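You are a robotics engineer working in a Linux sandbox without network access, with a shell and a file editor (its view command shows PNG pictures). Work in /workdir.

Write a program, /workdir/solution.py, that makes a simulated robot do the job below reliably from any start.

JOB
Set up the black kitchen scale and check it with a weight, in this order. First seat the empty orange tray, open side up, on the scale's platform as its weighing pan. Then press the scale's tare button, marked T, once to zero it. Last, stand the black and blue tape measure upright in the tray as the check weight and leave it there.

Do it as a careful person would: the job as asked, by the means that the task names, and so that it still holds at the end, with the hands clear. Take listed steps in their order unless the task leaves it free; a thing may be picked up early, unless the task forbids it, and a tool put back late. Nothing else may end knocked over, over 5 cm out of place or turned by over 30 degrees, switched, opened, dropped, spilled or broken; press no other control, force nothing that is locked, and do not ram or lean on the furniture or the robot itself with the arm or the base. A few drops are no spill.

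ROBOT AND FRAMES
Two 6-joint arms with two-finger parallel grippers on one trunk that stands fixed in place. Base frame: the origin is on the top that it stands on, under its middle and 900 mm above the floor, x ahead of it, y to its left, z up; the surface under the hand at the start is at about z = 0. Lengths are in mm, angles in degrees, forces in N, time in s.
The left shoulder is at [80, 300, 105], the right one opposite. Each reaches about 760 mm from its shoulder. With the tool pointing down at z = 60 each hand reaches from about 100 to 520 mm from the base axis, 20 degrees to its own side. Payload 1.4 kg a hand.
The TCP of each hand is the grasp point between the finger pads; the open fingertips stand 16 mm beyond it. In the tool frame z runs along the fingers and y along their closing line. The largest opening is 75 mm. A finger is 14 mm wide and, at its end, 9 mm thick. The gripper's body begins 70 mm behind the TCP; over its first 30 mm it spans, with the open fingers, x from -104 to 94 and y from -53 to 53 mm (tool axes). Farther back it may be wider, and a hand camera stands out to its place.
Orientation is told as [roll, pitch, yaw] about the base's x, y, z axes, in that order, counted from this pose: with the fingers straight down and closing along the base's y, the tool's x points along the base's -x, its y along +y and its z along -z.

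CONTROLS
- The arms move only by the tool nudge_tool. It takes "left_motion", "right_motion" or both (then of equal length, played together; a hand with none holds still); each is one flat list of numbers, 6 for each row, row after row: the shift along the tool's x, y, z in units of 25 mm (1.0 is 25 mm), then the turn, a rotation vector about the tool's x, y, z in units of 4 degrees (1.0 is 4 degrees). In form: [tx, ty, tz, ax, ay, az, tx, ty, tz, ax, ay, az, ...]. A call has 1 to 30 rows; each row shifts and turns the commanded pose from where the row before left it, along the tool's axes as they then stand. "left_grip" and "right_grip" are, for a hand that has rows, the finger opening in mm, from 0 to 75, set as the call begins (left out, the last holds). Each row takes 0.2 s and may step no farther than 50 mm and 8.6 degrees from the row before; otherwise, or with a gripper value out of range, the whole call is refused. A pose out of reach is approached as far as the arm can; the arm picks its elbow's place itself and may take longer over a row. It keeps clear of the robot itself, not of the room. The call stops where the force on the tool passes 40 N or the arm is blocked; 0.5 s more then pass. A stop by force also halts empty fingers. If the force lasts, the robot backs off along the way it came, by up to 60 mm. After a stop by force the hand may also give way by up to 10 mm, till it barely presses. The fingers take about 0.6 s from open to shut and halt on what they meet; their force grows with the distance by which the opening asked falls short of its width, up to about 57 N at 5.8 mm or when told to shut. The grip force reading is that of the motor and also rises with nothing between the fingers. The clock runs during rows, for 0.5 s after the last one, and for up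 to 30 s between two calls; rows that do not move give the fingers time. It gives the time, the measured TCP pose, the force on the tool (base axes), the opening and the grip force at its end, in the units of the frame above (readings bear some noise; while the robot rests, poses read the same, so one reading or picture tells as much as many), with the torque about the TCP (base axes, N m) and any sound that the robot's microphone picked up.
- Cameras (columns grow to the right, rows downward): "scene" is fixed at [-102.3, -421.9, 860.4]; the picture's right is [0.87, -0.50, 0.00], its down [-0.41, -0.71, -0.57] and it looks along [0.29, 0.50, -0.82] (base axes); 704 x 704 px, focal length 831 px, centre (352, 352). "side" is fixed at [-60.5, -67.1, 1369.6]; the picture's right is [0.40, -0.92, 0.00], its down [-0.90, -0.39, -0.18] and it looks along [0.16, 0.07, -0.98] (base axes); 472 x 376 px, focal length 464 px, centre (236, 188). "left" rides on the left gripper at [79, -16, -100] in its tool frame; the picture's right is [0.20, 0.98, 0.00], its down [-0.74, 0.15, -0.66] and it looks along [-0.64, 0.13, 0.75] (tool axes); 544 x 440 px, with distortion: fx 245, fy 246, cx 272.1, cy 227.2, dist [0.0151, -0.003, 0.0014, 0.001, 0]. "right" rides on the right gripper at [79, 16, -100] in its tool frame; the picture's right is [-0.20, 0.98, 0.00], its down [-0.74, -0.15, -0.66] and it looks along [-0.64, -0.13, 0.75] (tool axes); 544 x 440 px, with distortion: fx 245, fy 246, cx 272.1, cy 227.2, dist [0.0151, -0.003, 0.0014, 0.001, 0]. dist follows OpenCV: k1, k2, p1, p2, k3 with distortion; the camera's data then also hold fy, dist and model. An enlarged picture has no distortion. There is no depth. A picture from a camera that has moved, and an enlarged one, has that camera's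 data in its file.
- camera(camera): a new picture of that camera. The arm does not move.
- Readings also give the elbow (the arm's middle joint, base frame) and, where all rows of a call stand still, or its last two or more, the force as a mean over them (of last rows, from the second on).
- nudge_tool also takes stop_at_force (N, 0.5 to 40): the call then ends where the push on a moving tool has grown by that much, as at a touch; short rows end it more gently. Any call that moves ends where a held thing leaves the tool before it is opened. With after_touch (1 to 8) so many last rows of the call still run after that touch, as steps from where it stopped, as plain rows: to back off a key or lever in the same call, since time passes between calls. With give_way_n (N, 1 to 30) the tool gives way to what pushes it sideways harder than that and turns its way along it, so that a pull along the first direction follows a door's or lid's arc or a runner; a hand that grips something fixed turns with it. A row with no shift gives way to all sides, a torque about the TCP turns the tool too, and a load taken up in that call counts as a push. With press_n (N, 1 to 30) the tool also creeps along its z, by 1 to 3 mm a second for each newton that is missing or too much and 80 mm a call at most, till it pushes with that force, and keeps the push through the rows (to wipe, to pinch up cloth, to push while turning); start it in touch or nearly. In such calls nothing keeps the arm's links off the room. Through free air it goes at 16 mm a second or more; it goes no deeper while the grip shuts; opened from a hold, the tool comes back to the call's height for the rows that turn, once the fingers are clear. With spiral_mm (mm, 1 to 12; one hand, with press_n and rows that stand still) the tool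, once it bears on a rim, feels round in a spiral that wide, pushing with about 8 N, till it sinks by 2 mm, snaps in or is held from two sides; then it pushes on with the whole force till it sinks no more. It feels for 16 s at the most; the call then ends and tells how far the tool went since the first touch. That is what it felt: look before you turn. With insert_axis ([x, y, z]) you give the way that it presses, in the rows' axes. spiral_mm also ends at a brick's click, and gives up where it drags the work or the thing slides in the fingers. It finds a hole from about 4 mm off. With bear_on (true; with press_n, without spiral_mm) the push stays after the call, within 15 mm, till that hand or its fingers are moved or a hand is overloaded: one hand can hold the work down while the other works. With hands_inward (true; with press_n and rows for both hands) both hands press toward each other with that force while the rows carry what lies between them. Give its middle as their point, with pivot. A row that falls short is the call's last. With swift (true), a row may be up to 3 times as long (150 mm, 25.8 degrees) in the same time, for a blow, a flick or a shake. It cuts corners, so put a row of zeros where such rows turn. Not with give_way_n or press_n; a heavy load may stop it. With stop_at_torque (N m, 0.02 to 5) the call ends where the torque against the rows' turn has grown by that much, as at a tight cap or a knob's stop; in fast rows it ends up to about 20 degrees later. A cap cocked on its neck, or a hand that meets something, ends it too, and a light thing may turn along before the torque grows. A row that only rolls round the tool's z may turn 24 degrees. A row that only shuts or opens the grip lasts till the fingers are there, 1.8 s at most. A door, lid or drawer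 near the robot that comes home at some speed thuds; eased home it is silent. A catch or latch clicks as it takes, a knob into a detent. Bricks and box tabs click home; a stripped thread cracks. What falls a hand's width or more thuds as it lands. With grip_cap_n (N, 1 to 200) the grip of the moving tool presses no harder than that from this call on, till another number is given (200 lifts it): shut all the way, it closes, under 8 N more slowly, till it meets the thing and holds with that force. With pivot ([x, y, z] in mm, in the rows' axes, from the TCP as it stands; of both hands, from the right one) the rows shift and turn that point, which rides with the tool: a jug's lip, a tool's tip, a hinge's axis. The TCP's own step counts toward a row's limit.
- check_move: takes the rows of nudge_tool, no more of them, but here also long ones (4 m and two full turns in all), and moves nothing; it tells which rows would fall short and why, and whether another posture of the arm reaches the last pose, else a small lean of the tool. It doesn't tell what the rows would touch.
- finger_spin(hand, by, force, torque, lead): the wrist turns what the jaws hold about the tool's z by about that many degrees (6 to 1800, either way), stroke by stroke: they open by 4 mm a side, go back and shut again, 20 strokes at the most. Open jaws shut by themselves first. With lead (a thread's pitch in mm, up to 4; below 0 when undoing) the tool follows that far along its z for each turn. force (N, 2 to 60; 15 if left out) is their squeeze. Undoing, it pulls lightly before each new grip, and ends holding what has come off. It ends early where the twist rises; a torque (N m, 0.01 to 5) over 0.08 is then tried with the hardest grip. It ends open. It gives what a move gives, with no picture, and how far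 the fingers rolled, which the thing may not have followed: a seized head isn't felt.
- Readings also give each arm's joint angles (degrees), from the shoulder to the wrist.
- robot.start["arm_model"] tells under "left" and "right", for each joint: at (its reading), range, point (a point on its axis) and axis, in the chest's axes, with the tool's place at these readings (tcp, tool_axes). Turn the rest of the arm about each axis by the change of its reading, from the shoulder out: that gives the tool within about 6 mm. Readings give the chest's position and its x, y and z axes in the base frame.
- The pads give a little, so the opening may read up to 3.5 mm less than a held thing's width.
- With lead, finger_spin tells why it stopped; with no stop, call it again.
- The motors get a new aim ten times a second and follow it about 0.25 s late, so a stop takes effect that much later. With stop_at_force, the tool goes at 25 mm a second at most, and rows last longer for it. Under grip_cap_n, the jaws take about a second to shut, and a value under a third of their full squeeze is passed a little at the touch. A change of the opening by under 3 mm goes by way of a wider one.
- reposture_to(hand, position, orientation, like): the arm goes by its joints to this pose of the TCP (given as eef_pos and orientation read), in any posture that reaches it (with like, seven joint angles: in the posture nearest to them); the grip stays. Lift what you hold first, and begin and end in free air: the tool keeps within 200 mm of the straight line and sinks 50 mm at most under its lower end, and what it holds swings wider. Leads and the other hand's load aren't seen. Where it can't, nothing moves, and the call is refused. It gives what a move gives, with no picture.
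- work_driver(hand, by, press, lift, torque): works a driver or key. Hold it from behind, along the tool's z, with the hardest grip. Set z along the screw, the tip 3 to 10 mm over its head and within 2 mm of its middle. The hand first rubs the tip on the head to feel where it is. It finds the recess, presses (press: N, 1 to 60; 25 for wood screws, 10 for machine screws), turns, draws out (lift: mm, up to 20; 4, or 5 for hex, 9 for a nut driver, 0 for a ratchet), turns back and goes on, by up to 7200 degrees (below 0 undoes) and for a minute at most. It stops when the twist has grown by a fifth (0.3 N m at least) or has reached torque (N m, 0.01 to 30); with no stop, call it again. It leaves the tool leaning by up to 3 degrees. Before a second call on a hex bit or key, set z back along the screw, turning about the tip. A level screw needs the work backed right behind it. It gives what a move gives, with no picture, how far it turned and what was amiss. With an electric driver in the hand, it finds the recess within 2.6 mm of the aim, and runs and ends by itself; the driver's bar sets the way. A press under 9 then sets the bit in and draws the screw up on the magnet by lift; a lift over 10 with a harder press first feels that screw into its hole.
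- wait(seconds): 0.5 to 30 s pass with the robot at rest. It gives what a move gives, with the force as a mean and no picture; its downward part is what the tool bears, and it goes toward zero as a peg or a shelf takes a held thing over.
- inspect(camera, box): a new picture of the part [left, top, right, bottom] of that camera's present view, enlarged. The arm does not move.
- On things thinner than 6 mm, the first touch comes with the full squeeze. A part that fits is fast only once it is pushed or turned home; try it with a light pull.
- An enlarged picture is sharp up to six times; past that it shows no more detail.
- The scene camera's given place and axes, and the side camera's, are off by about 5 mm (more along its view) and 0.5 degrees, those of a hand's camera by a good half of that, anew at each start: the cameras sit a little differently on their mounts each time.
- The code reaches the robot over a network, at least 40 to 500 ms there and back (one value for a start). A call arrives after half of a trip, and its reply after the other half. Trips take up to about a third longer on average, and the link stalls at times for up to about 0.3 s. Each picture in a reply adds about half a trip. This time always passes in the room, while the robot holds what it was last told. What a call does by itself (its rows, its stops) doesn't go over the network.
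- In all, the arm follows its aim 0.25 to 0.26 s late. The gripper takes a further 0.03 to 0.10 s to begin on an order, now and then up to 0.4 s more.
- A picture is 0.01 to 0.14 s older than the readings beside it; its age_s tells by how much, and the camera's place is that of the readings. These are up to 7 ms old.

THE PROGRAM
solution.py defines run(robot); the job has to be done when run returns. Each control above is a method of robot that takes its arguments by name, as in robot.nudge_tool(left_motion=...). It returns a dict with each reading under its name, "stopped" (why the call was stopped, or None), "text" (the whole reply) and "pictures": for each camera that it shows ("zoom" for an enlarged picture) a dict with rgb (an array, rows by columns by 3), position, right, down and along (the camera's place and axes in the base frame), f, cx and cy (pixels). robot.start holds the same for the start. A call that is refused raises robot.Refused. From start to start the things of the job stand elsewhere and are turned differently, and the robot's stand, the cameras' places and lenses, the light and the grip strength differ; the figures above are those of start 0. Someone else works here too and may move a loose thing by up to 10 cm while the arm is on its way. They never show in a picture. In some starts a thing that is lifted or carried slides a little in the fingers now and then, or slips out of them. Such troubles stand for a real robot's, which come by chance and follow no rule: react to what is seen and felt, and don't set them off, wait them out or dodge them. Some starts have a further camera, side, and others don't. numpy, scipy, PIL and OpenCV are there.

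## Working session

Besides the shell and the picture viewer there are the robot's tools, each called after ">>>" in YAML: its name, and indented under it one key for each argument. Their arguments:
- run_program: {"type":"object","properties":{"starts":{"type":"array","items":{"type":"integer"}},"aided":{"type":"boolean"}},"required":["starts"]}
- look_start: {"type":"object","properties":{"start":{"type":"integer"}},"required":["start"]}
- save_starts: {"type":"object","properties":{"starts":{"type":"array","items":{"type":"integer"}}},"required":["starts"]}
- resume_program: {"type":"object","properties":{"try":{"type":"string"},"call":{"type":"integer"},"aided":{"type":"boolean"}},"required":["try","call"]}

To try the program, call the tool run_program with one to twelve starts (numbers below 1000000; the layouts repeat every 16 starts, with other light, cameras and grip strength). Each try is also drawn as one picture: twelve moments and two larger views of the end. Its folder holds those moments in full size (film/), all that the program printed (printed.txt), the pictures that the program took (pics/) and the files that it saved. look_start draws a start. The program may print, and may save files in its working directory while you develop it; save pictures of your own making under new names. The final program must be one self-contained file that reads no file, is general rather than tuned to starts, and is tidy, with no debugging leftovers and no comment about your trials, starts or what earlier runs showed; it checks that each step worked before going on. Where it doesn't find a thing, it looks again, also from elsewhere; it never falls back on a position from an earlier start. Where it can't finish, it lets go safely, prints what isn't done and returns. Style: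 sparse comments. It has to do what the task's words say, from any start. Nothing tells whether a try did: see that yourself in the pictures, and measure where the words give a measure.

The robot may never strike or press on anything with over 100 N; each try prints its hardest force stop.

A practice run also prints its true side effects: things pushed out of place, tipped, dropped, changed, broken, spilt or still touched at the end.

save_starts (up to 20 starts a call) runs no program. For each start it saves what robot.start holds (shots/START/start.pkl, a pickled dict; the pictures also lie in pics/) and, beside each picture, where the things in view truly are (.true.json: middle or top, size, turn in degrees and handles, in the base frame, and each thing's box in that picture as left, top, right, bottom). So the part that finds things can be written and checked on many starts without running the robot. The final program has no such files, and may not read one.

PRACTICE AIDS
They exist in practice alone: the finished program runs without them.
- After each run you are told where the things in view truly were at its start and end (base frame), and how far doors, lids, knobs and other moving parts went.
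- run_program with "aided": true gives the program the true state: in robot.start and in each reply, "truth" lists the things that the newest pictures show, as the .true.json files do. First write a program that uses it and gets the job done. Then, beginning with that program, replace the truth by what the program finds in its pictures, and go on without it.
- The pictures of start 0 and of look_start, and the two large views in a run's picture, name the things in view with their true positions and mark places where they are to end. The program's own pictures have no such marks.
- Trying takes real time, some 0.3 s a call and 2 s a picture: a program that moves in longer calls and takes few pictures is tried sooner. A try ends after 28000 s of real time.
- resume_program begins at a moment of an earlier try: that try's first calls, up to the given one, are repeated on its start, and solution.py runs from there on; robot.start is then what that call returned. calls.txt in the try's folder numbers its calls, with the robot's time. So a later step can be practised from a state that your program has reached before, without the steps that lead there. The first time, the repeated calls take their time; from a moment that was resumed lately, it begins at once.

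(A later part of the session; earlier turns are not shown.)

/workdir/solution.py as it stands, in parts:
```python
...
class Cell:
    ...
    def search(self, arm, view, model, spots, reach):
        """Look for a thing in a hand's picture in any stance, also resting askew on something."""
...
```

>>> run_program:
  starts: [406,407,408,409,410,411,412,413,414,415,416,417]

```text
start 406: the program ran to its end; ended at 219 s after 88 calls; force stops 0; side effects: none; picture: runs/033_start406/film.png
truly, at the start (base frame, mm): printed tray middle [240.0, 109.0, 15.0], turned 0.0 degrees; kitchen scale pan top [498.0, 70.0, 18.0], turned -90.0 degrees; kitchen scale tare button middle [394.0, 15.0, 19.0], slid to -0.0 (shut 0.0, open 2.0); tape measure middle [71.0, -109.0, 33.0], turned -177.0 degrees; dryer heat dial middle [432.0, 300.0, 57.0], turned to 0.0 degrees (shut 0.0, open 180.0); failed print middle [370.0, 303.0, 9.0], turned -90.0 degrees; printed knob middle [350.0, -175.0, 13.0], turned 132.0 degrees; printed block middle [450.0, -250.0, 18.0], turned -90.0 degrees; printed cup middle [450.0, -150.0, 38.0], turned -90.0 degrees; scorched coaster middle [350.0, 215.0, 3.0], turned -82.0 degrees; dryer start button middle [435.0, 430.0, 53.0], slid to -0.0 (shut 0.0, open 2.0); printed cube middle [270.0, -185.0, 10.0], turned 95.0 degrees; glass cleaner bottle middle [480.0, -370.0, 112.0], turned 110.0 degrees; lid middle [460.0, -50.0, 94.0], turned -90.0 degrees; glue stick cap middle [230.0, 230.0, 79.0], turned -90.0 degrees; cleaning cloth middle [298.0, -322.0, 1.0]
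truly, at the end (base frame, mm): printed tray middle [498.0, 74.0, 33.0], turned -90.0 degrees; kitchen scale pan top [498.0, 70.0, 18.0], turned -90.0 degrees; kitchen scale tare button middle [394.0, 15.0, 19.0], slid to -0.0 (shut 0.0, open 2.0); tape measure middle [504.0, 77.0, 55.0], turned -14.0 degrees; pair of laser goggles middle [299.0, 414.0, 25.0], turned -86.0 degrees; plywood coaster middle [225.0, 530.0, 3.0], turned -87.0 degrees; engraver mains cord middle [322.0, 611.0, 21.0]; clip lever middle [201.0, 287.0, 10.0], turned to -0.0 degrees (shut 0.0, open 35.0); binder clip middle [201.0, 284.0, 5.0], turned 10.0 degrees; glue stick cap middle [230.0, 230.0, 79.0], turned -90.0 degrees; cleaning cloth middle [298.0, -322.0, 1.0]; glue stick middle [230.0, 230.0, 39.0], turned -90.0 degrees; glass cleaner bottle trigger middle [490.0, -399.0, 180.0], turned to -0.0 degrees (shut 0.0, open 20.0); failed print middle [370.0, 303.0, 9.0], turned -90.0 degrees; glass cleaner bottle middle [480.0, -370.0, 112.0], turned 110.0 degrees; dryer heat dial middle [432.0, 300.0, 57.0], turned to 0.0 degrees (shut 0.0, open 180.0)
truly, parts that move: kitchen scale tare button slides from 0 (shut) to 2 (open) mm: -0 at the start, -0 to -0 on the way, -0 at the end; dryer heat dial turns from 0 (shut) to 180 (open) degrees: 0 at the start, 0 to 0 on the way, 0 at the end; dryer start button slides from 0 (shut) to 2 (open) mm: -0 at the start, -0 to -0 on the way, -0 at the end; glass cleaner bottle trigger turns from 0 (shut) to 20 (open) degrees: -0 at the start, -0 to -0 on the way, -0 at the end; clip lever turns from 0 (shut) to 35 (open) degrees: -0 at the start, -0 to -0 on the way, -0 at the end; engraver power switch turns from -12 (shut) to 12 (open) degrees: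 -12 at the start, -12 to -12 on the way, -12 at the end; clip lever turns from 0 (shut) to 35 (open) degrees: -0 at the start, -0 to -0 on the way, -0 at the end; clip lever turns from 0 (shut) to 35 (open) degrees: -0 at the start, -0 to -0 on the way, -0 at the end
Done.

start 407: the program ran to its end; ended at 156 s after 75 calls; force stops 0; side effects: none; picture: runs/033_start407/film.png
truly, at the start (base frame, mm): printed tray middle [212.0, -369.0, 15.0], turned -177.0 degrees; kitchen scale pan top [498.0, -430.0, 18.0], turned -90.0 degrees; kitchen scale tare button middle [394.0, -485.0, 19.0], slid to -0.0 (shut 0.0, open 2.0); tape measure middle [-10.0, -550.0, 33.0], turned 166.0 degrees; engraver start button middle [238.0, 270.0, 53.0], slid to -0.0 (shut 0.0, open 2.0); printed bracket middle [220.0, -545.0, 20.0], turned -16.0 degrees; laser head middle [441.0, 265.0, 147.0], slid to -0.0 (shut 0.0, open 310.0); engraver power switch middle [237.0, 205.0, 52.0], turned to -12.0 degrees (shut -12.0, open 12.0); printed gear middle [220.0, -475.0, 4.0], turned -90.0 degrees; sanding block middle [240.0, -620.0, 15.0], turned -10.0 degrees; printed cube middle [210.0, -685.0, 10.0], turned 58.0 degrees; printed gear middle [295.0, -490.0, 4.0], turned -53.0 degrees; printed bracket middle [325.0, -565.0, 20.0], turned 21.0 degrees; engraver gantry middle [452.0, 436.0, 117.0], slid to -0.0 (shut -80.0, open 110.0); printed cube middle [270.0, -685.0, 10.0], turned 95.0 degrees; engraver mains cord middle [322.0, 111.0, 21.0]
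truly, at the end (base frame, mm): printed tray middle [494.0, -428.0, 33.0], turned 90.0 degrees; kitchen scale pan top [498.0, -430.0, 18.0], turned -90.0 degrees; kitchen scale tare button middle [394.0, -485.0, 19.0], slid to -0.0 (shut 0.0, open 2.0); tape measure middle [497.0, -424.0, 55.0], turned 16.0 degrees; printed gear middle [220.0, -475.0, 4.0], turned -90.0 degrees; printed bracket middle [220.0, -545.0, 20.0], turned -16.0 degrees; printed gear middle [295.0, -490.0, 4.0], turned -53.0 degrees; glue stick cap middle [230.0, -270.0, 79.0], turned -90.0 degrees; sanding block middle [240.0, -620.0, 15.0], turned -10.0 degrees; engraver start button middle [238.0, 270.0, 53.0], slid to -0.0 (shut 0.0, open 2.0); printed bracket middle [325.0, -565.0, 20.0], turned 21.0 degrees; glue stick middle [230.0, -270.0, 39.0], turned -90.0 degrees; engraver gantry middle [452.0, 436.0, 117.0], slid to -0.0 (shut -80.0, open 110.0); printed cube middle [210.0, -685.0, 10.0], turned 58.0 degrees; printed cube middle [270.0, -685.0, 10.0], turned 95.0 degrees; engraver power switch middle [237.0, 205.0, 52.0], turned to -12.0 degrees (shut -12.0, open 12.0)
truly, parts that move: kitchen scale tare button slides from 0 (shut) to 2 (open) mm: -0 at the start, -0 to -0 on the way, -0 at the end; engraver start button slides from 0 (shut) to 2 (open) mm: -0 at the start, -0 to -0 on the way, -0 at the end; laser head slides from 0 (shut) to 310 (open) mm: -0 at the start, -0 to -0 on the way, -0 at the end; engraver power switch turns from -12 (shut) to 12 (open) degrees: -12 at the start, -12 to -12 on the way, -12 at the end; engraver gantry slides from -80 (shut) to 110 (open) mm: -0 at the start, -0 to -0 on the way, -0 at the end; dryer heat dial turns from 0 (shut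) to 180 (open) degrees: 0 at the start, 0 to 0 on the way, 0 at the end; clip lever turns from 0 (shut) to 35 (open) degrees: -0 at the start, -0 to -0 on the way, -0 at the end; middle left small parts cabinet drawer slides from 0 (shut) to 125 (open) mm: 0 at the start, 0 to 0 on the way, 0 at the end
Done.

start 408: the program ran to its end; ended at 167 s after 70 calls; force stops 0; side effects: none; picture: runs/033_start408/film.png
truly, at the start (base frame, mm): printed tray middle [240.0, 109.0, 15.0], turned 0.0 degrees; kitchen scale pan top [498.0, 70.0, 18.0], turned -90.0 degrees; kitchen scale tare button middle [394.0, 15.0, 19.0], slid to -0.0 (shut 0.0, open 2.0); tape measure middle [106.0, -31.0, 33.0], turned -161.0 degrees; dryer heat dial middle [432.0, 300.0, 57.0], turned to 0.0 degrees (shut 0.0, open 180.0); failed print middle [370.0, 303.0, 9.0], turned -90.0 degrees; printed knob middle [350.0, -175.0, 13.0], turned 132.0 degrees; printed block middle [450.0, -250.0, 18.0], turned -90.0 degrees; printed cup middle [450.0, -150.0, 38.0], turned -90.0 degrees; dryer start button middle [435.0, 430.0, 53.0], slid to -0.0 (shut 0.0, open 2.0); scorched coaster middle [350.0, 215.0, 3.0], turned -82.0 degrees; printed cube middle [270.0, -185.0, 10.0], turned 95.0 degrees; glass cleaner bottle middle [480.0, -370.0, 112.0], turned 110.0 degrees; lid middle [460.0, -50.0, 94.0], turned -90.0 degrees; glue stick cap middle [230.0, 230.0, 79.0], turned -90.0 degrees; sponge middle [510.0, 198.0, 16.0]
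truly, at the end (base frame, mm): printed tray middle [503.0, 71.0, 33.0], turned -91.0 degrees; kitchen scale pan top [498.0, 70.0, 18.0], turned -90.0 degrees; kitchen scale tare button middle [394.0, 15.0, 19.0], slid to -0.0 (shut 0.0, open 2.0); tape measure middle [510.0, 77.0, 55.0], turned 14.0 degrees; pair of laser goggles middle [299.0, 414.0, 25.0], turned -86.0 degrees; plywood coaster middle [225.0, 530.0, 3.0], turned -87.0 degrees; engraver mains cord middle [322.0, 611.0, 21.0]; clip lever middle [201.0, 287.0, 10.0], turned to -0.0 degrees (shut 0.0, open 35.0); binder clip middle [201.0, 284.0, 5.0], turned 10.0 degrees; glue stick cap middle [230.0, 230.0, 79.0], turned -90.0 degrees; cleaning cloth middle [298.0, -322.0, 1.0]; clip lever middle [387.0, 499.0, 10.0], turned to -0.0 degrees (shut 0.0, open 35.0); dryer start button middle [435.0, 430.0, 53.0], slid to -0.0 (shut 0.0, open 2.0); glue stick middle [230.0, 230.0, 39.0], turned -90.0 degrees; glass cleaner bottle trigger middle [490.0, -399.0, 180.0], turned to -0.0 degrees (shut 0.0, open 20.0); failed print middle [370.0, 303.0, 9.0], turned -90.0 degrees
truly, parts that move: kitchen scale tare button slides from 0 (shut) to 2 (open) mm: -0 at the start, -0 to -0 on the way, -0 at the end; dryer heat dial turns from 0 (shut) to 180 (open) degrees: 0 at the start, 0 to 0 on the way, 0 at the end; dryer start button slides from 0 (shut) to 2 (open) mm: -0 at the start, -0 to -0 on the way, -0 at the end; glass cleaner bottle trigger turns from 0 (shut) to 20 (open) degrees: -0 at the start, -0 to -0 on the way, -0 at the end; clip lever turns from 0 (shut) to 35 (open) degrees: -0 at the start, -0 to -0 on the way, -0 at the end; clip lever turns from 0 (shut) to 35 (open) degrees: -0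 at the start, -0 to -0 on the way, -0 at the end; clip lever turns from 0 (shut) to 35 (open) degrees: -0 at the start, -0 to -0 on the way, -0 at the end; dryer lid turns from 0 (shut) to 100 (open) degrees: -0 at the start, -0 to -0 on the way, -0 at the end
Done.

start 409: the program ran to its end; ended at 248 s after 91 calls; force stops 0; side effects: none; picture: runs/033_start409/film.png
truly, at the start (base frame, mm): printed tray middle [240.0, 59.0, 15.0], turned 0.0 degrees; kitchen scale pan top [498.0, 20.0, 18.0], turned -90.0 degrees; kitchen scale tare button middle [394.0, -35.0, 19.0], slid to -0.0 (shut 0.0, open 2.0); tape measure middle [113.0, 44.0, 33.0], turned 2.0 degrees; dryer heat dial middle [432.0, 250.0, 57.0], turned to 0.0 degrees (shut 0.0, open 180.0); dryer start button middle [435.0, 380.0, 53.0], slid to -0.0 (shut 0.0, open 2.0); printed block middle [450.0, -300.0, 18.0], turned -90.0 degrees; failed print middle [370.0, 253.0, 9.0], turned -90.0 degrees; printed knob middle [350.0, -225.0, 13.0], turned 132.0 degrees; glass cleaner bottle middle [480.0, -420.0, 112.0], turned 110.0 degrees; printed cup middle [450.0, -200.0, 38.0], turned -90.0 degrees; cleaning cloth middle [298.0, -372.0, 1.0]; spool dryer middle [559.0, 310.0, 46.0], turned -90.0 degrees; glass cleaner bottle trigger middle [490.0, -449.0, 180.0], turned to -0.0 degrees (shut 0.0, open 20.0); printed cube middle [270.0, -235.0, 10.0], turned 95.0 degrees; pair of laser goggles middle [299.0, 364.0, 25.0], turned -86.0 degrees
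truly, at the end (base frame, mm): printed tray middle [500.0, 20.0, 33.0], turned -90.0 degrees; kitchen scale pan top [498.0, 20.0, 18.0], turned -90.0 degrees; kitchen scale tare button middle [394.0, -35.0, 19.0], slid to -0.0 (shut 0.0, open 2.0); tape measure middle [503.0, 22.0, 55.0], turned -16.0 degrees; plywood coaster middle [225.0, 480.0, 3.0], turned -87.0 degrees; pair of laser goggles middle [299.0, 364.0, 25.0], turned -86.0 degrees; engraver power switch middle [237.0, 655.0, 52.0], turned to -12.0 degrees (shut -12.0, open 12.0); engraver mains cord middle [322.0, 561.0, 21.0]; cleaning cloth middle [298.0, -372.0, 1.0]; clip lever middle [387.0, 449.0, 10.0], turned to -0.0 degrees (shut 0.0, open 35.0); binder clip middle [384.0, 447.0, 5.0], turned -60.0 degrees; engraver start button middle [238.0, 720.0, 53.0], slid to -0.0 (shut 0.0, open 2.0); clip lever middle [201.0, 237.0, 10.0], turned to -0.0 degrees (shut 0.0, open 35.0); binder clip middle [201.0, 234.0, 5.0], turned 10.0 degrees; printed cube middle [210.0, -235.0, 10.0], turned 58.0 degrees; dryer start button middle [435.0, 380.0, 53.0], slid to -0.0 (shut 0.0, open 2.0)
truly, parts that move: kitchen scale tare button slides from 0 (shut) to 2 (open) mm: -0 at the start, -0 to -0 on the way, -0 at the end; dryer heat dial turns from 0 (shut) to 180 (open) degrees: 0 at the start, 0 to 0 on the way, 0 at the end; dryer start button slides from 0 (shut) to 2 (open) mm: -0 at the start, -0 to -0 on the way, -0 at the end; glass cleaner bottle trigger turns from 0 (shut) to 20 (open) degrees: -0 at the start, -0 to -0 on the way, -0 at the end; engraver power switch turns from -12 (shut) to 12 (open) degrees: -12 at the start, -12 to -12 on the way, -12 at the end; clip lever turns from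 0 (shut) to 35 (open) degrees: -0 at the start, -0 to -0 on the way, -0 at the end; engraver start button slides from 0 (shut) to 2 (open) mm: -0 at the start, -0 to -0 on the way, -0 at the end; clip lever turns from 0 (shut) to 35 (open) degrees: -0 at the start, -0 to -0 on the way, -0 at the end
Done.

start 410: the program ran to its end; ended at 184 s after 78 calls; force stops 0; side effects: none; picture: runs/033_start410/film.png
truly, at the start (base frame, mm): printed tray middle [240.0, 109.0, 15.0], turned 0.0 degrees; kitchen scale pan top [498.0, 70.0, 18.0], turned -90.0 degrees; kitchen scale tare button middle [394.0, 15.0, 19.0], slid to -0.0 (shut 0.0, open 2.0); tape measure middle [82.0, -119.0, 33.0], turned 27.0 degrees; dryer heat dial middle [432.0, 300.0, 57.0], turned to 0.0 degrees (shut 0.0, open 180.0); failed print middle [370.0, 303.0, 9.0], turned -90.0 degrees; printed knob middle [350.0, -175.0, 13.0], turned 132.0 degrees; printed block middle [450.0, -250.0, 18.0], turned -90.0 degrees; printed cup middle [450.0, -150.0, 38.0], turned -90.0 degrees; scorched coaster middle [350.0, 215.0, 3.0], turned -82.0 degrees; dryer start button middle [435.0, 430.0, 53.0], slid to -0.0 (shut 0.0, open 2.0); printed cube middle [270.0, -185.0, 10.0], turned 95.0 degrees; glass cleaner bottle middle [480.0, -370.0, 112.0], turned 110.0 degrees; sponge middle [510.0, 198.0, 16.0]; spool dryer middle [559.0, 360.0, 46.0], turned -90.0 degrees; glue stick cap middle [230.0, 230.0, 79.0], turned -90.0 degrees
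truly, at the end (base frame, mm): printed tray middle [499.0, 69.0, 33.0], turned -91.0 degrees; kitchen scale pan top [498.0, 70.0, 18.0], turned -90.0 degrees; kitchen scale tare button middle [394.0, 15.0, 19.0], slid to -0.0 (shut 0.0, open 2.0); tape measure middle [507.0, 70.0, 55.0], turned 164.0 degrees; pair of laser goggles middle [299.0, 414.0, 25.0], turned -86.0 degrees; plywood coaster middle [225.0, 530.0, 3.0], turned -87.0 degrees; clip lever middle [201.0, 287.0, 10.0], turned to -0.0 degrees (shut 0.0, open 35.0); binder clip middle [201.0, 284.0, 5.0], turned 10.0 degrees; glue stick cap middle [230.0, 230.0, 79.0], turned -90.0 degrees; engraver mains cord middle [322.0, 611.0, 21.0]; cleaning cloth middle [298.0, -322.0, 1.0]; clip lever middle [387.0, 499.0, 10.0], turned to -0.0 degrees (shut 0.0, open 35.0); binder clip middle [384.0, 497.0, 5.0], turned -60.0 degrees; glue stick middle [230.0, 230.0, 39.0], turned -90.0 degrees; dryer start button middle [435.0, 430.0, 53.0], slid to -0.0 (shut 0.0, open 2.0); failed print middle [370.0, 303.0, 9.0], turned -90.0 degrees
truly, parts that move: kitchen scale tare button slides from 0 (shut) to 2 (open) mm: -0 at the start, -0 to -0 on the way, -0 at the end; dryer heat dial turns from 0 (shut) to 180 (open) degrees: 0 at the start, 0 to 0 on the way, 0 at the end; dryer start button slides from 0 (shut) to 2 (open) mm: -0 at the start, -0 to -0 on the way, -0 at the end; glass cleaner bottle trigger turns from 0 (shut) to 20 (open) degrees: -0 at the start, -0 to -0 on the way, -0 at the end; clip lever turns from 0 (shut) to 35 (open) degrees: -0 at the start, -0 to -0 on the way, -0 at the end; clip lever turns from 0 (shut) to 35 (open) degrees: -0 at the start, -0 to -0 on the way, -0 at the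 end; clip lever turns from 0 (shut) to 35 (open) degrees: -0 at the start, -0 to -0 on the way, -0 at the end; dryer lid turns from 0 (shut) to 100 (open) degrees: -0 at the start, -0 to -0 on the way, -0 at the end
Done.

start 411: the program ran to its end; ended at 262 s after 99 calls; force stops 0; side effects: none; picture: runs/033_start411/film.png
truly, at the start (base frame, mm): printed tray middle [240.0, 159.0, 15.0], turned 0.0 degrees; kitchen scale pan top [498.0, 120.0, 18.0], turned -90.0 degrees; kitchen scale tare button middle [394.0, 65.0, 19.0], slid to -0.0 (shut 0.0, open 2.0); tape measure middle [83.0, -7.0, 33.0], turned -84.0 degrees; dryer heat dial middle [432.0, 350.0, 57.0], turned to 0.0 degrees (shut 0.0, open 180.0); failed print middle [370.0, 353.0, 9.0], turned -90.0 degrees; scorched coaster middle [350.0, 265.0, 3.0], turned -82.0 degrees; cleaning cloth middle [298.0, -272.0, 1.0]; sponge middle [510.0, 248.0, 16.0]; glue stick cap middle [230.0, 280.0, 79.0], turned -90.0 degrees; glass cleaner bottle middle [480.0, -320.0, 112.0], turned 110.0 degrees; glue stick middle [230.0, 280.0, 39.0], turned -90.0 degrees; dryer start button middle [435.0, 480.0, 53.0], slid to -0.0 (shut 0.0, open 2.0); glass cleaner bottle trigger middle [490.0, -349.0, 180.0], turned to -0.0 degrees (shut 0.0, open 20.0); spool dryer middle [559.0, 410.0, 46.0], turned -90.0 degrees; printed cube middle [270.0, -135.0, 10.0], turned 95.0 degrees
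truly, at the end (base frame, mm): printed tray middle [503.0, 119.0, 33.0], turned -91.0 degrees; kitchen scale pan top [498.0, 120.0, 18.0], turned -90.0 degrees; kitchen scale tare button middle [394.0, 65.0, 19.0], slid to -0.0 (shut 0.0, open 2.0); tape measure middle [507.0, 116.0, 55.0], turned 0.0 degrees; pair of laser goggles middle [299.0, 464.0, 25.0], turned -86.0 degrees; glue stick cap middle [230.0, 280.0, 79.0], turned -90.0 degrees; clip lever middle [201.0, 337.0, 10.0], turned to -0.0 degrees (shut 0.0, open 35.0); binder clip middle [201.0, 334.0, 5.0], turned 10.0 degrees; glue stick middle [230.0, 280.0, 39.0], turned -90.0 degrees; failed print middle [370.0, 353.0, 9.0], turned -90.0 degrees; dryer heat dial middle [432.0, 350.0, 57.0], turned to 0.0 degrees (shut 0.0, open 180.0); scorched coaster middle [350.0, 265.0, 3.0], turned -82.0 degrees; cleaning cloth middle [298.0, -272.0, 1.0]; glass cleaner bottle trigger middle [490.0, -349.0, 180.0], turned to -0.0 degrees (shut 0.0, open 20.0); glass cleaner bottle middle [480.0, -320.0, 112.0], turned 110.0 degrees; spool dryer middle [559.0, 410.0, 46.0], turned -90.0 degrees
truly, parts that move: kitchen scale tare button slides from 0 (shut) to 2 (open) mm: -0 at the start, -0 to -0 on the way, -0 at the end; dryer heat dial turns from 0 (shut) to 180 (open) degrees: 0 at the start, 0 to 0 on the way, 0 at the end; dryer start button slides from 0 (shut) to 2 (open) mm: -0 at the start, -0 to -0 on the way, -0 at the end; glass cleaner bottle trigger turns from 0 (shut) to 20 (open) degrees: -0 at the start, -0 to -0 on the way, -0 at the end; clip lever turns from 0 (shut) to 35 (open) degrees: -0 at the start, -0 to -0 on the way, -0 at the end; clip lever turns from 0 (shut) to 35 (open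) degrees: -0 at the start, -0 to -0 on the way, -0 at the end; clip lever turns from 0 (shut) to 35 (open) degrees: -0 at the start, -0 to -0 on the way, -0 at the end; dryer lid turns from 0 (shut) to 100 (open) degrees: -0 at the start, -0 to -0 on the way, -0 at the end
Done.

start 412: the program ran to its end; ended at 155 s after 71 calls; force stops 0; side effects: none; picture: runs/033_start412/film.png
truly, at the start (base frame, mm): printed tray middle [240.0, 159.0, 15.0], turned 0.0 degrees; kitchen scale pan top [498.0, 120.0, 18.0], turned -90.0 degrees; kitchen scale tare button middle [394.0, 65.0, 19.0], slid to -0.0 (shut 0.0, open 2.0); tape measure middle [25.0, 124.0, 33.0], turned -41.0 degrees; dryer heat dial middle [432.0, 350.0, 57.0], turned to 0.0 degrees (shut 0.0, open 180.0); failed print middle [370.0, 353.0, 9.0], turned -90.0 degrees; scorched coaster middle [350.0, 265.0, 3.0], turned -82.0 degrees; cleaning cloth middle [298.0, -272.0, 1.0]; sponge middle [510.0, 248.0, 16.0]; glue stick cap middle [230.0, 280.0, 79.0], turned -90.0 degrees; glass cleaner bottle middle [480.0, -320.0, 112.0], turned 110.0 degrees; glue stick middle [230.0, 280.0, 39.0], turned -90.0 degrees; dryer start button middle [435.0, 480.0, 53.0], slid to -0.0 (shut 0.0, open 2.0); printed cube middle [270.0, -135.0, 10.0], turned 95.0 degrees; spool dryer middle [559.0, 410.0, 46.0], turned -90.0 degrees; printed block middle [450.0, -200.0, 18.0], turned -90.0 degrees
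truly, at the end (base frame, mm): printed tray middle [505.0, 121.0, 33.0], turned -90.0 degrees; kitchen scale pan top [498.0, 120.0, 18.0], turned -90.0 degrees; kitchen scale tare button middle [394.0, 65.0, 19.0], slid to -0.0 (shut 0.0, open 2.0); tape measure middle [508.0, 121.0, 55.0], turned 15.0 degrees; pair of laser goggles middle [299.0, 464.0, 25.0], turned -86.0 degrees; glue stick cap middle [230.0, 280.0, 79.0], turned -90.0 degrees; clip lever middle [201.0, 337.0, 10.0], turned to -0.0 degrees (shut 0.0, open 35.0); plywood coaster middle [225.0, 580.0, 3.0], turned -87.0 degrees; binder clip middle [201.0, 334.0, 5.0], turned 10.0 degrees; glue stick middle [230.0, 280.0, 39.0], turned -90.0 degrees; failed print middle [370.0, 353.0, 9.0], turned -90.0 degrees; dryer start button middle [435.0, 480.0, 53.0], slid to -0.0 (shut 0.0, open 2.0); clip lever middle [387.0, 549.0, 10.0], turned to -0.0 degrees (shut 0.0, open 35.0); binder clip middle [384.0, 547.0, 5.0], turned -60.0 degrees; engraver mains cord middle [322.0, 661.0, 21.0]; dryer heat dial middle [432.0, 350.0, 57.0], turned to 0.0 degrees (shut 0.0, open 180.0)
truly, parts that move: kitchen scale tare button slides from 0 (shut) to 2 (open) mm: -0 at the start, -0 to -0 on the way, -0 at the end; dryer heat dial turns from 0 (shut) to 180 (open) degrees: 0 at the start, 0 to 0 on the way, 0 at the end; dryer start button slides from 0 (shut) to 2 (open) mm: -0 at the start, -0 to -0 on the way, -0 at the end; clip lever turns from 0 (shut) to 35 (open) degrees: -0 at the start, -0 to -0 on the way, -0 at the end; clip lever turns from 0 (shut) to 35 (open) degrees: -0 at the start, -0 to -0 on the way, -0 at the end; clip lever turns from 0 (shut) to 35 (open) degrees: -0 at the start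, -0 to -0 on the way, -0 at the end; dryer lid turns from 0 (shut) to 100 (open) degrees: -0 at the start, -0 to -0 on the way, -0 at the end; glass cleaner bottle trigger turns from 0 (shut) to 20 (open) degrees: -0 at the start, -0 to -0 on the way, -0 at the end
Done.

start 413: the program ran to its end; ended at 155 s after 71 calls; force stops 0; side effects: none; picture: runs/033_start413/film.png
truly, at the start (base frame, mm): printed tray middle [240.0, 109.0, 15.0], turned 0.0 degrees; kitchen scale pan top [498.0, 70.0, 18.0], turned -90.0 degrees; kitchen scale tare button middle [394.0, 15.0, 19.0], slid to -0.0 (shut 0.0, open 2.0); tape measure middle [81.0, -111.0, 33.0], turned 0.0 degrees; dryer heat dial middle [432.0, 300.0, 57.0], turned to 0.0 degrees (shut 0.0, open 180.0); failed print middle [370.0, 303.0, 9.0], turned -90.0 degrees; printed knob middle [350.0, -175.0, 13.0], turned 132.0 degrees; printed block middle [450.0, -250.0, 18.0], turned -90.0 degrees; printed cup middle [450.0, -150.0, 38.0], turned -90.0 degrees; scorched coaster middle [350.0, 215.0, 3.0], turned -82.0 degrees; dryer start button middle [435.0, 430.0, 53.0], slid to -0.0 (shut 0.0, open 2.0); glass cleaner bottle middle [480.0, -370.0, 112.0], turned 110.0 degrees; printed cube middle [270.0, -185.0, 10.0], turned 95.0 degrees; sponge middle [510.0, 198.0, 16.0]; cleaning cloth middle [298.0, -322.0, 1.0]; glue stick cap middle [230.0, 230.0, 79.0], turned -90.0 degrees
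truly, at the end (base frame, mm): printed tray middle [499.0, 71.0, 33.0], turned -90.0 degrees; kitchen scale pan top [498.0, 70.0, 18.0], turned -90.0 degrees; kitchen scale tare button middle [394.0, 15.0, 19.0], slid to -0.0 (shut 0.0, open 2.0); tape measure middle [504.0, 70.0, 55.0], turned -16.0 degrees; pair of laser goggles middle [299.0, 414.0, 25.0], turned -86.0 degrees; plywood coaster middle [225.0, 530.0, 3.0], turned -87.0 degrees; clip lever middle [201.0, 287.0, 10.0], turned to -0.0 degrees (shut 0.0, open 35.0); cleaning cloth middle [298.0, -322.0, 1.0]; binder clip middle [201.0, 284.0, 5.0], turned 10.0 degrees; glue stick cap middle [230.0, 230.0, 79.0], turned -90.0 degrees; engraver mains cord middle [322.0, 611.0, 21.0]; clip lever middle [387.0, 499.0, 10.0], turned to -0.0 degrees (shut 0.0, open 35.0); engraver power switch middle [237.0, 705.0, 52.0], turned to -12.0 degrees (shut -12.0, open 12.0); binder clip middle [384.0, 497.0, 5.0], turned -60.0 degrees; glue stick middle [230.0, 230.0, 39.0], turned -90.0 degrees; dryer start button middle [435.0, 430.0, 53.0], slid to -0.0 (shut 0.0, open 2.0)
truly, parts that move: kitchen scale tare button slides from 0 (shut) to 2 (open) mm: -0 at the start, -0 to -0 on the way, -0 at the end; dryer heat dial turns from 0 (shut) to 180 (open) degrees: 0 at the start, 0 to 0 on the way, 0 at the end; dryer start button slides from 0 (shut) to 2 (open) mm: -0 at the start, -0 to -0 on the way, -0 at the end; glass cleaner bottle trigger turns from 0 (shut) to 20 (open) degrees: -0 at the start, -0 to -0 on the way, -0 at the end; clip lever turns from 0 (shut) to 35 (open) degrees: -0 at the start, -0 to -0 on the way, -0 at the end; engraver power switch turns from -12 (shut) to 12 (open) degrees: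 -12 at the start, -12 to -12 on the way, -12 at the end; clip lever turns from 0 (shut) to 35 (open) degrees: -0 at the start, -0 to -0 on the way, -0 at the end; clip lever turns from 0 (shut) to 35 (open) degrees: -0 at the start, -0 to -0 on the way, -0 at the end
Done.

start 414: the program ran to its end; ended at 178 s after 77 calls; force stops 0; side effects: none; picture: runs/033_start414/film.png
truly, at the start (base frame, mm): printed tray middle [190.0, 59.0, 15.0], turned 0.0 degrees; kitchen scale pan top [448.0, 20.0, 18.0], turned -90.0 degrees; kitchen scale tare button middle [344.0, -35.0, 19.0], slid to -0.0 (shut 0.0, open 2.0); tape measure middle [17.0, -113.0, 33.0], turned 73.0 degrees; dryer heat dial middle [382.0, 250.0, 57.0], turned to 0.0 degrees (shut 0.0, open 180.0); printed cup middle [400.0, -200.0, 38.0], turned -90.0 degrees; dryer start button middle [385.0, 380.0, 53.0], slid to -0.0 (shut 0.0, open 2.0); lid middle [410.0, -100.0, 94.0], turned -90.0 degrees; printed block middle [400.0, -300.0, 18.0], turned -90.0 degrees; dryer lid middle [533.0, 310.0, 98.0], turned to -0.0 degrees (shut 0.0, open 100.0); printed knob middle [300.0, -225.0, 13.0], turned 132.0 degrees; spool dryer middle [509.0, 310.0, 46.0], turned -90.0 degrees; bead jar middle [410.0, -100.0, 49.0], turned -90.0 degrees; failed print middle [320.0, 253.0, 9.0], turned -90.0 degrees; bolt middle [576.0, -262.0, 119.0], turned -83.0 degrees; sponge middle [460.0, 148.0, 16.0]
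truly, at the end (base frame, mm): printed tray middle [454.0, 28.0, 33.0], turned -90.0 degrees; kitchen scale pan top [448.0, 20.0, 18.0], turned -90.0 degrees; kitchen scale tare button middle [344.0, -35.0, 19.0], slid to -0.0 (shut 0.0, open 2.0); tape measure middle [452.0, 35.0, 55.0], turned 45.0 degrees; plywood coaster middle [175.0, 480.0, 3.0], turned -87.0 degrees; pair of laser goggles middle [249.0, 364.0, 25.0], turned -86.0 degrees; engraver mains cord middle [272.0, 561.0, 21.0]; cleaning cloth middle [248.0, -372.0, 1.0]; glass cleaner bottle trigger middle [440.0, -449.0, 180.0], turned to -0.0 degrees (shut 0.0, open 20.0); clip lever middle [337.0, 449.0, 10.0], turned to -0.0 degrees (shut 0.0, open 35.0); binder clip middle [334.0, 447.0, 5.0], turned -60.0 degrees; glass cleaner bottle middle [430.0, -420.0, 112.0], turned 110.0 degrees; dryer start button middle [385.0, 380.0, 53.0], slid to -0.0 (shut 0.0, open 2.0); engraver plug middle [420.0, 548.0, 48.0], turned -90.0 degrees; printed cube middle [160.0, -235.0, 10.0], turned 58.0 degrees; printed cube middle [220.0, -235.0, 10.0], turned 95.0 degrees
truly, parts that move: kitchen scale tare button slides from 0 (shut) to 2 (open) mm: -0 at the start, -0 to -0 on the way, -0 at the end; dryer heat dial turns from 0 (shut) to 180 (open) degrees: 0 at the start, 0 to 0 on the way, 0 at the end; dryer start button slides from 0 (shut) to 2 (open) mm: -0 at the start, -0 to -0 on the way, -0 at the end; dryer lid turns from 0 (shut) to 100 (open) degrees: -0 at the start, -0 to -0 on the way, -0 at the end; engraver power switch turns from -12 (shut) to 12 (open) degrees: -12 at the start, -12 to -12 on the way, -12 at the end; clip lever turns from 0 (shut) to 35 (open) degrees: -0 at the start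, -0 to -0 on the way, -0 at the end; engraver start button slides from 0 (shut) to 2 (open) mm: -0 at the start, -0 to -0 on the way, -0 at the end; clip lever turns from 0 (shut) to 35 (open) degrees: -0 at the start, -0 to -0 on the way, -0 at the end
Done.

start 415: the program ran to its end; ended at 207 s after 80 calls; force stops 0; side effects: none; picture: runs/033_start415/film.png
truly, at the start (base frame, mm): printed tray middle [240.0, 59.0, 15.0], turned 0.0 degrees; kitchen scale pan top [498.0, 20.0, 18.0], turned -90.0 degrees; kitchen scale tare button middle [394.0, -35.0, 19.0], slid to -0.0 (shut 0.0, open 2.0); tape measure middle [10.0, -120.0, 33.0], turned -180.0 degrees; dryer heat dial middle [432.0, 250.0, 57.0], turned to 0.0 degrees (shut 0.0, open 180.0); dryer start button middle [435.0, 380.0, 53.0], slid to -0.0 (shut 0.0, open 2.0); printed block middle [450.0, -300.0, 18.0], turned -90.0 degrees; failed print middle [370.0, 253.0, 9.0], turned -90.0 degrees; printed knob middle [350.0, -225.0, 13.0], turned 132.0 degrees; glass cleaner bottle middle [480.0, -420.0, 112.0], turned 110.0 degrees; printed cup middle [450.0, -200.0, 38.0], turned -90.0 degrees; spool dryer middle [559.0, 310.0, 46.0], turned -90.0 degrees; cleaning cloth middle [298.0, -372.0, 1.0]; glass cleaner bottle trigger middle [490.0, -449.0, 180.0], turned to -0.0 degrees (shut 0.0, open 20.0); pair of laser goggles middle [299.0, 364.0, 25.0], turned -86.0 degrees; scorched coaster middle [350.0, 165.0, 3.0], turned -82.0 degrees
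truly, at the end (base frame, mm): printed tray middle [504.0, 19.0, 33.0], turned -90.0 degrees; kitchen scale pan top [498.0, 20.0, 18.0], turned -90.0 degrees; kitchen scale tare button middle [394.0, -35.0, 19.0], slid to -0.0 (shut 0.0, open 2.0); tape measure middle [508.0, 20.0, 55.0], turned -15.0 degrees; pair of laser goggles middle [299.0, 364.0, 25.0], turned -86.0 degrees; cleaning cloth middle [298.0, -372.0, 1.0]; dryer start button middle [435.0, 380.0, 53.0], slid to -0.0 (shut 0.0, open 2.0); clip lever middle [201.0, 237.0, 10.0], turned to -0.0 degrees (shut 0.0, open 35.0); printed cube middle [210.0, -235.0, 10.0], turned 58.0 degrees; glue stick cap middle [230.0, 180.0, 79.0], turned -90.0 degrees; printed cube middle [270.0, -235.0, 10.0], turned 95.0 degrees; glass cleaner bottle middle [480.0, -420.0, 112.0], turned 110.0 degrees; failed print middle [370.0, 253.0, 9.0], turned -90.0 degrees; printed knob middle [350.0, -225.0, 13.0], turned 132.0 degrees; dryer heat dial middle [432.0, 250.0, 57.0], turned to 0.0 degrees (shut 0.0, open 180.0); sanding block middle [240.0, -170.0, 15.0], turned -10.0 degrees
truly, parts that move: kitchen scale tare button slides from 0 (shut) to 2 (open) mm: -0 at the start, -0 to -0 on the way, -0 at the end; dryer heat dial turns from 0 (shut) to 180 (open) degrees: 0 at the start, 0 to 0 on the way, 0 at the end; dryer start button slides from 0 (shut) to 2 (open) mm: -0 at the start, -0 to -0 on the way, -0 at the end; glass cleaner bottle trigger turns from 0 (shut) to 20 (open) degrees: -0 at the start, -0 to -0 on the way, -0 at the end; clip lever turns from 0 (shut) to 35 (open) degrees: -0 at the start, -0 to -0 on the way, -0 at the end; clip lever turns from 0 (shut) to 35 (open) degrees: -0 at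 the start, -0 to -0 on the way, -0 at the end; dryer lid turns from 0 (shut) to 100 (open) degrees: -0 at the start, -0 to -0 on the way, -0 at the end; clip lever turns from 0 (shut) to 35 (open) degrees: -0 at the start, -0 to -0 on the way, -0 at the end
Done.

start 416: the program ran to its end; ended at 175 s after 72 calls; force stops 0; side effects: none; picture: runs/033_start416/film.png
truly, at the start (base frame, mm): printed tray middle [219.0, 134.0, 15.0], turned 7.0 degrees; kitchen scale pan top [498.0, 70.0, 18.0], turned -90.0 degrees; kitchen scale tare button middle [394.0, 15.0, 19.0], slid to -0.0 (shut 0.0, open 2.0); tape measure middle [60.0, -126.0, 33.0], turned 47.0 degrees; dryer heat dial middle [432.0, 300.0, 57.0], turned to 0.0 degrees (shut 0.0, open 180.0); failed print middle [370.0, 303.0, 9.0], turned -90.0 degrees; printed knob middle [350.0, -175.0, 13.0], turned 132.0 degrees; printed block middle [450.0, -250.0, 18.0], turned -90.0 degrees; printed cup middle [450.0, -150.0, 38.0], turned -90.0 degrees; scorched coaster middle [350.0, 215.0, 3.0], turned -82.0 degrees; dryer start button middle [435.0, 430.0, 53.0], slid to -0.0 (shut 0.0, open 2.0); printed cube middle [270.0, -185.0, 10.0], turned 95.0 degrees; glass cleaner bottle middle [480.0, -370.0, 112.0], turned 110.0 degrees; sponge middle [510.0, 198.0, 16.0]; spool dryer middle [559.0, 360.0, 46.0], turned -90.0 degrees; glue stick cap middle [230.0, 230.0, 79.0], turned -90.0 degrees
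truly, at the end (base frame, mm): printed tray middle [500.0, 72.0, 33.0], turned -90.0 degrees; kitchen scale pan top [498.0, 70.0, 18.0], turned -90.0 degrees; kitchen scale tare button middle [394.0, 15.0, 19.0], slid to -0.0 (shut 0.0, open 2.0); tape measure middle [504.0, 76.0, 55.0], turned 165.0 degrees; pair of laser goggles middle [299.0, 414.0, 25.0], turned -86.0 degrees; plywood coaster middle [225.0, 530.0, 3.0], turned -87.0 degrees; clip lever middle [201.0, 287.0, 10.0], turned to -0.0 degrees (shut 0.0, open 35.0); binder clip middle [201.0, 284.0, 5.0], turned 10.0 degrees; glue stick cap middle [230.0, 230.0, 79.0], turned -90.0 degrees; engraver mains cord middle [322.0, 611.0, 21.0]; cleaning cloth middle [298.0, -322.0, 1.0]; clip lever middle [387.0, 499.0, 10.0], turned to -0.0 degrees (shut 0.0, open 35.0); binder clip middle [384.0, 497.0, 5.0], turned -60.0 degrees; glue stick middle [230.0, 230.0, 39.0], turned -90.0 degrees; dryer start button middle [435.0, 430.0, 53.0], slid to -0.0 (shut 0.0, open 2.0); failed print middle [370.0, 303.0, 9.0], turned -90.0 degrees
truly, parts that move: kitchen scale tare button slides from 0 (shut) to 2 (open) mm: -0 at the start, -0 to -0 on the way, -0 at the end; dryer heat dial turns from 0 (shut) to 180 (open) degrees: 0 at the start, 0 to 0 on the way, 0 at the end; dryer start button slides from 0 (shut) to 2 (open) mm: -0 at the start, -0 to -0 on the way, -0 at the end; glass cleaner bottle trigger turns from 0 (shut) to 20 (open) degrees: -0 at the start, -0 to -0 on the way, -0 at the end; clip lever turns from 0 (shut) to 35 (open) degrees: -0 at the start, -0 to -0 on the way, -0 at the end; engraver power switch turns from -12 (shut) to 12 (open) degrees: -12 at the start, -12 to -12 on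 the way, -12 at the end; clip lever turns from 0 (shut) to 35 (open) degrees: -0 at the start, -0 to -0 on the way, -0 at the end; clip lever turns from 0 (shut) to 35 (open) degrees: -0 at the start, -0 to -0 on the way, -0 at the end
Done.

start 417: the program ran to its end; ended at 226 s after 87 calls; force stops 0; side effects: none; picture: runs/033_start417/film.png
truly, at the start (base frame, mm): printed tray middle [240.0, 59.0, 15.0], turned 0.0 degrees; kitchen scale pan top [498.0, 20.0, 18.0], turned -90.0 degrees; kitchen scale tare button middle [394.0, -35.0, 19.0], slid to -0.0 (shut 0.0, open 2.0); tape measure middle [82.0, -82.0, 33.0], turned -35.0 degrees; dryer heat dial middle [432.0, 250.0, 57.0], turned to 0.0 degrees (shut 0.0, open 180.0); dryer start button middle [435.0, 380.0, 53.0], slid to -0.0 (shut 0.0, open 2.0); printed block middle [450.0, -300.0, 18.0], turned -90.0 degrees; failed print middle [370.0, 253.0, 9.0], turned -90.0 degrees; printed knob middle [350.0, -225.0, 13.0], turned 132.0 degrees; printed cup middle [450.0, -200.0, 38.0], turned -90.0 degrees; glass cleaner bottle middle [480.0, -420.0, 112.0], turned 110.0 degrees; spool dryer middle [559.0, 310.0, 46.0], turned -90.0 degrees; cleaning cloth middle [298.0, -372.0, 1.0]; glass cleaner bottle trigger middle [490.0, -449.0, 180.0], turned to -0.0 degrees (shut 0.0, open 20.0); printed cube middle [270.0, -235.0, 10.0], turned 95.0 degrees; pair of laser goggles middle [299.0, 364.0, 25.0], turned -86.0 degrees
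truly, at the end (base frame, mm): printed tray middle [501.0, 21.0, 33.0], turned -90.0 degrees; kitchen scale pan top [498.0, 20.0, 18.0], turned -90.0 degrees; kitchen scale tare button middle [394.0, -35.0, 19.0], slid to -0.0 (shut 0.0, open 2.0); tape measure middle [499.0, 19.0, 55.0], turned -165.0 degrees; plywood coaster middle [225.0, 480.0, 3.0], turned -87.0 degrees; pair of laser goggles middle [299.0, 364.0, 25.0], turned -86.0 degrees; engraver mains cord middle [322.0, 561.0, 21.0]; cleaning cloth middle [298.0, -372.0, 1.0]; clip lever middle [201.0, 237.0, 10.0], turned to -0.0 degrees (shut 0.0, open 35.0); glue stick cap middle [230.0, 180.0, 79.0], turned -90.0 degrees; glass cleaner bottle trigger middle [490.0, -449.0, 180.0], turned to -0.0 degrees (shut 0.0, open 20.0); printed cube middle [210.0, -235.0, 10.0], turned 58.0 degrees; printed cube middle [270.0, -235.0, 10.0], turned 95.0 degrees; glass cleaner bottle middle [480.0, -420.0, 112.0], turned 110.0 degrees; glue stick middle [230.0, 180.0, 39.0], turned -90.0 degrees; engraver plug middle [470.0, 548.0, 48.0], turned -90.0 degrees
truly, parts that move: kitchen scale tare button slides from 0 (shut) to 2 (open) mm: -0 at the start, -0 to -0 on the way, -0 at the end; dryer heat dial turns from 0 (shut) to 180 (open) degrees: 0 at the start, 0 to 0 on the way, 0 at the end; dryer start button slides from 0 (shut) to 2 (open) mm: -0 at the start, -0 to -0 on the way, -0 at the end; glass cleaner bottle trigger turns from 0 (shut) to 20 (open) degrees: -0 at the start, -0 to -0 on the way, -0 at the end; engraver power switch turns from -12 (shut) to 12 (open) degrees: -12 at the start, -12 to -12 on the way, -12 at the end; clip lever turns from 0 (shut) to 35 (open) degrees: -0 at the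 start, -0 to -0 on the way, -0 at the end; clip lever turns from 0 (shut) to 35 (open) degrees: -0 at the start, -0 to -0 on the way, -0 at the end; dryer lid turns from 0 (shut) to 100 (open) degrees: -0 at the start, -0 to -0 on the way, -0 at the end
Done.
```

```bash
cd /workdir/runs; python3 - <<'E'
import cv2,glob,json,re,numpy as np
tiles=[]
for s in range(406,418):
    d=f'033_start{s}/pics/'; fs=sorted(glob.glob(d+'*.png'))
    hand=[f for f in fs if re.search('_(left|right)',f) and '/000_' not in f]
    zooms=[f for a,f in zip(fs,fs[1:]) if 'zoom' in f and a in hand]
    a=cv2.resize(cv2.imread(zooms[-1]),(190,190))[::-1,::-1]; b=cv2.imread(hand[-1])[0:260,110:450]; b=cv2.resize(b,(248,190))[::-1,::-1]
    t=np.ascontiguousarray(np.hstack([a,b])); cv2.putText(t,f'{s} ({len(zooms)})',(3,18),0,0.6,(0,255,0),2); tiles.append(t)
cv2.imwrite('/workdir/tmp/m033.png',np.vstack([np.hstack(tiles[i:i+3]) for i in range(0,12,3)]))
E
cat 033_start4*/printed.txt | sort | uniq -c; cmp /workdir/solution.py /workdir/dev/final_033.py && cmp /workdir/solution.py 033_start417/solution.py && echo same
```

```text
     12 Done.
same
```

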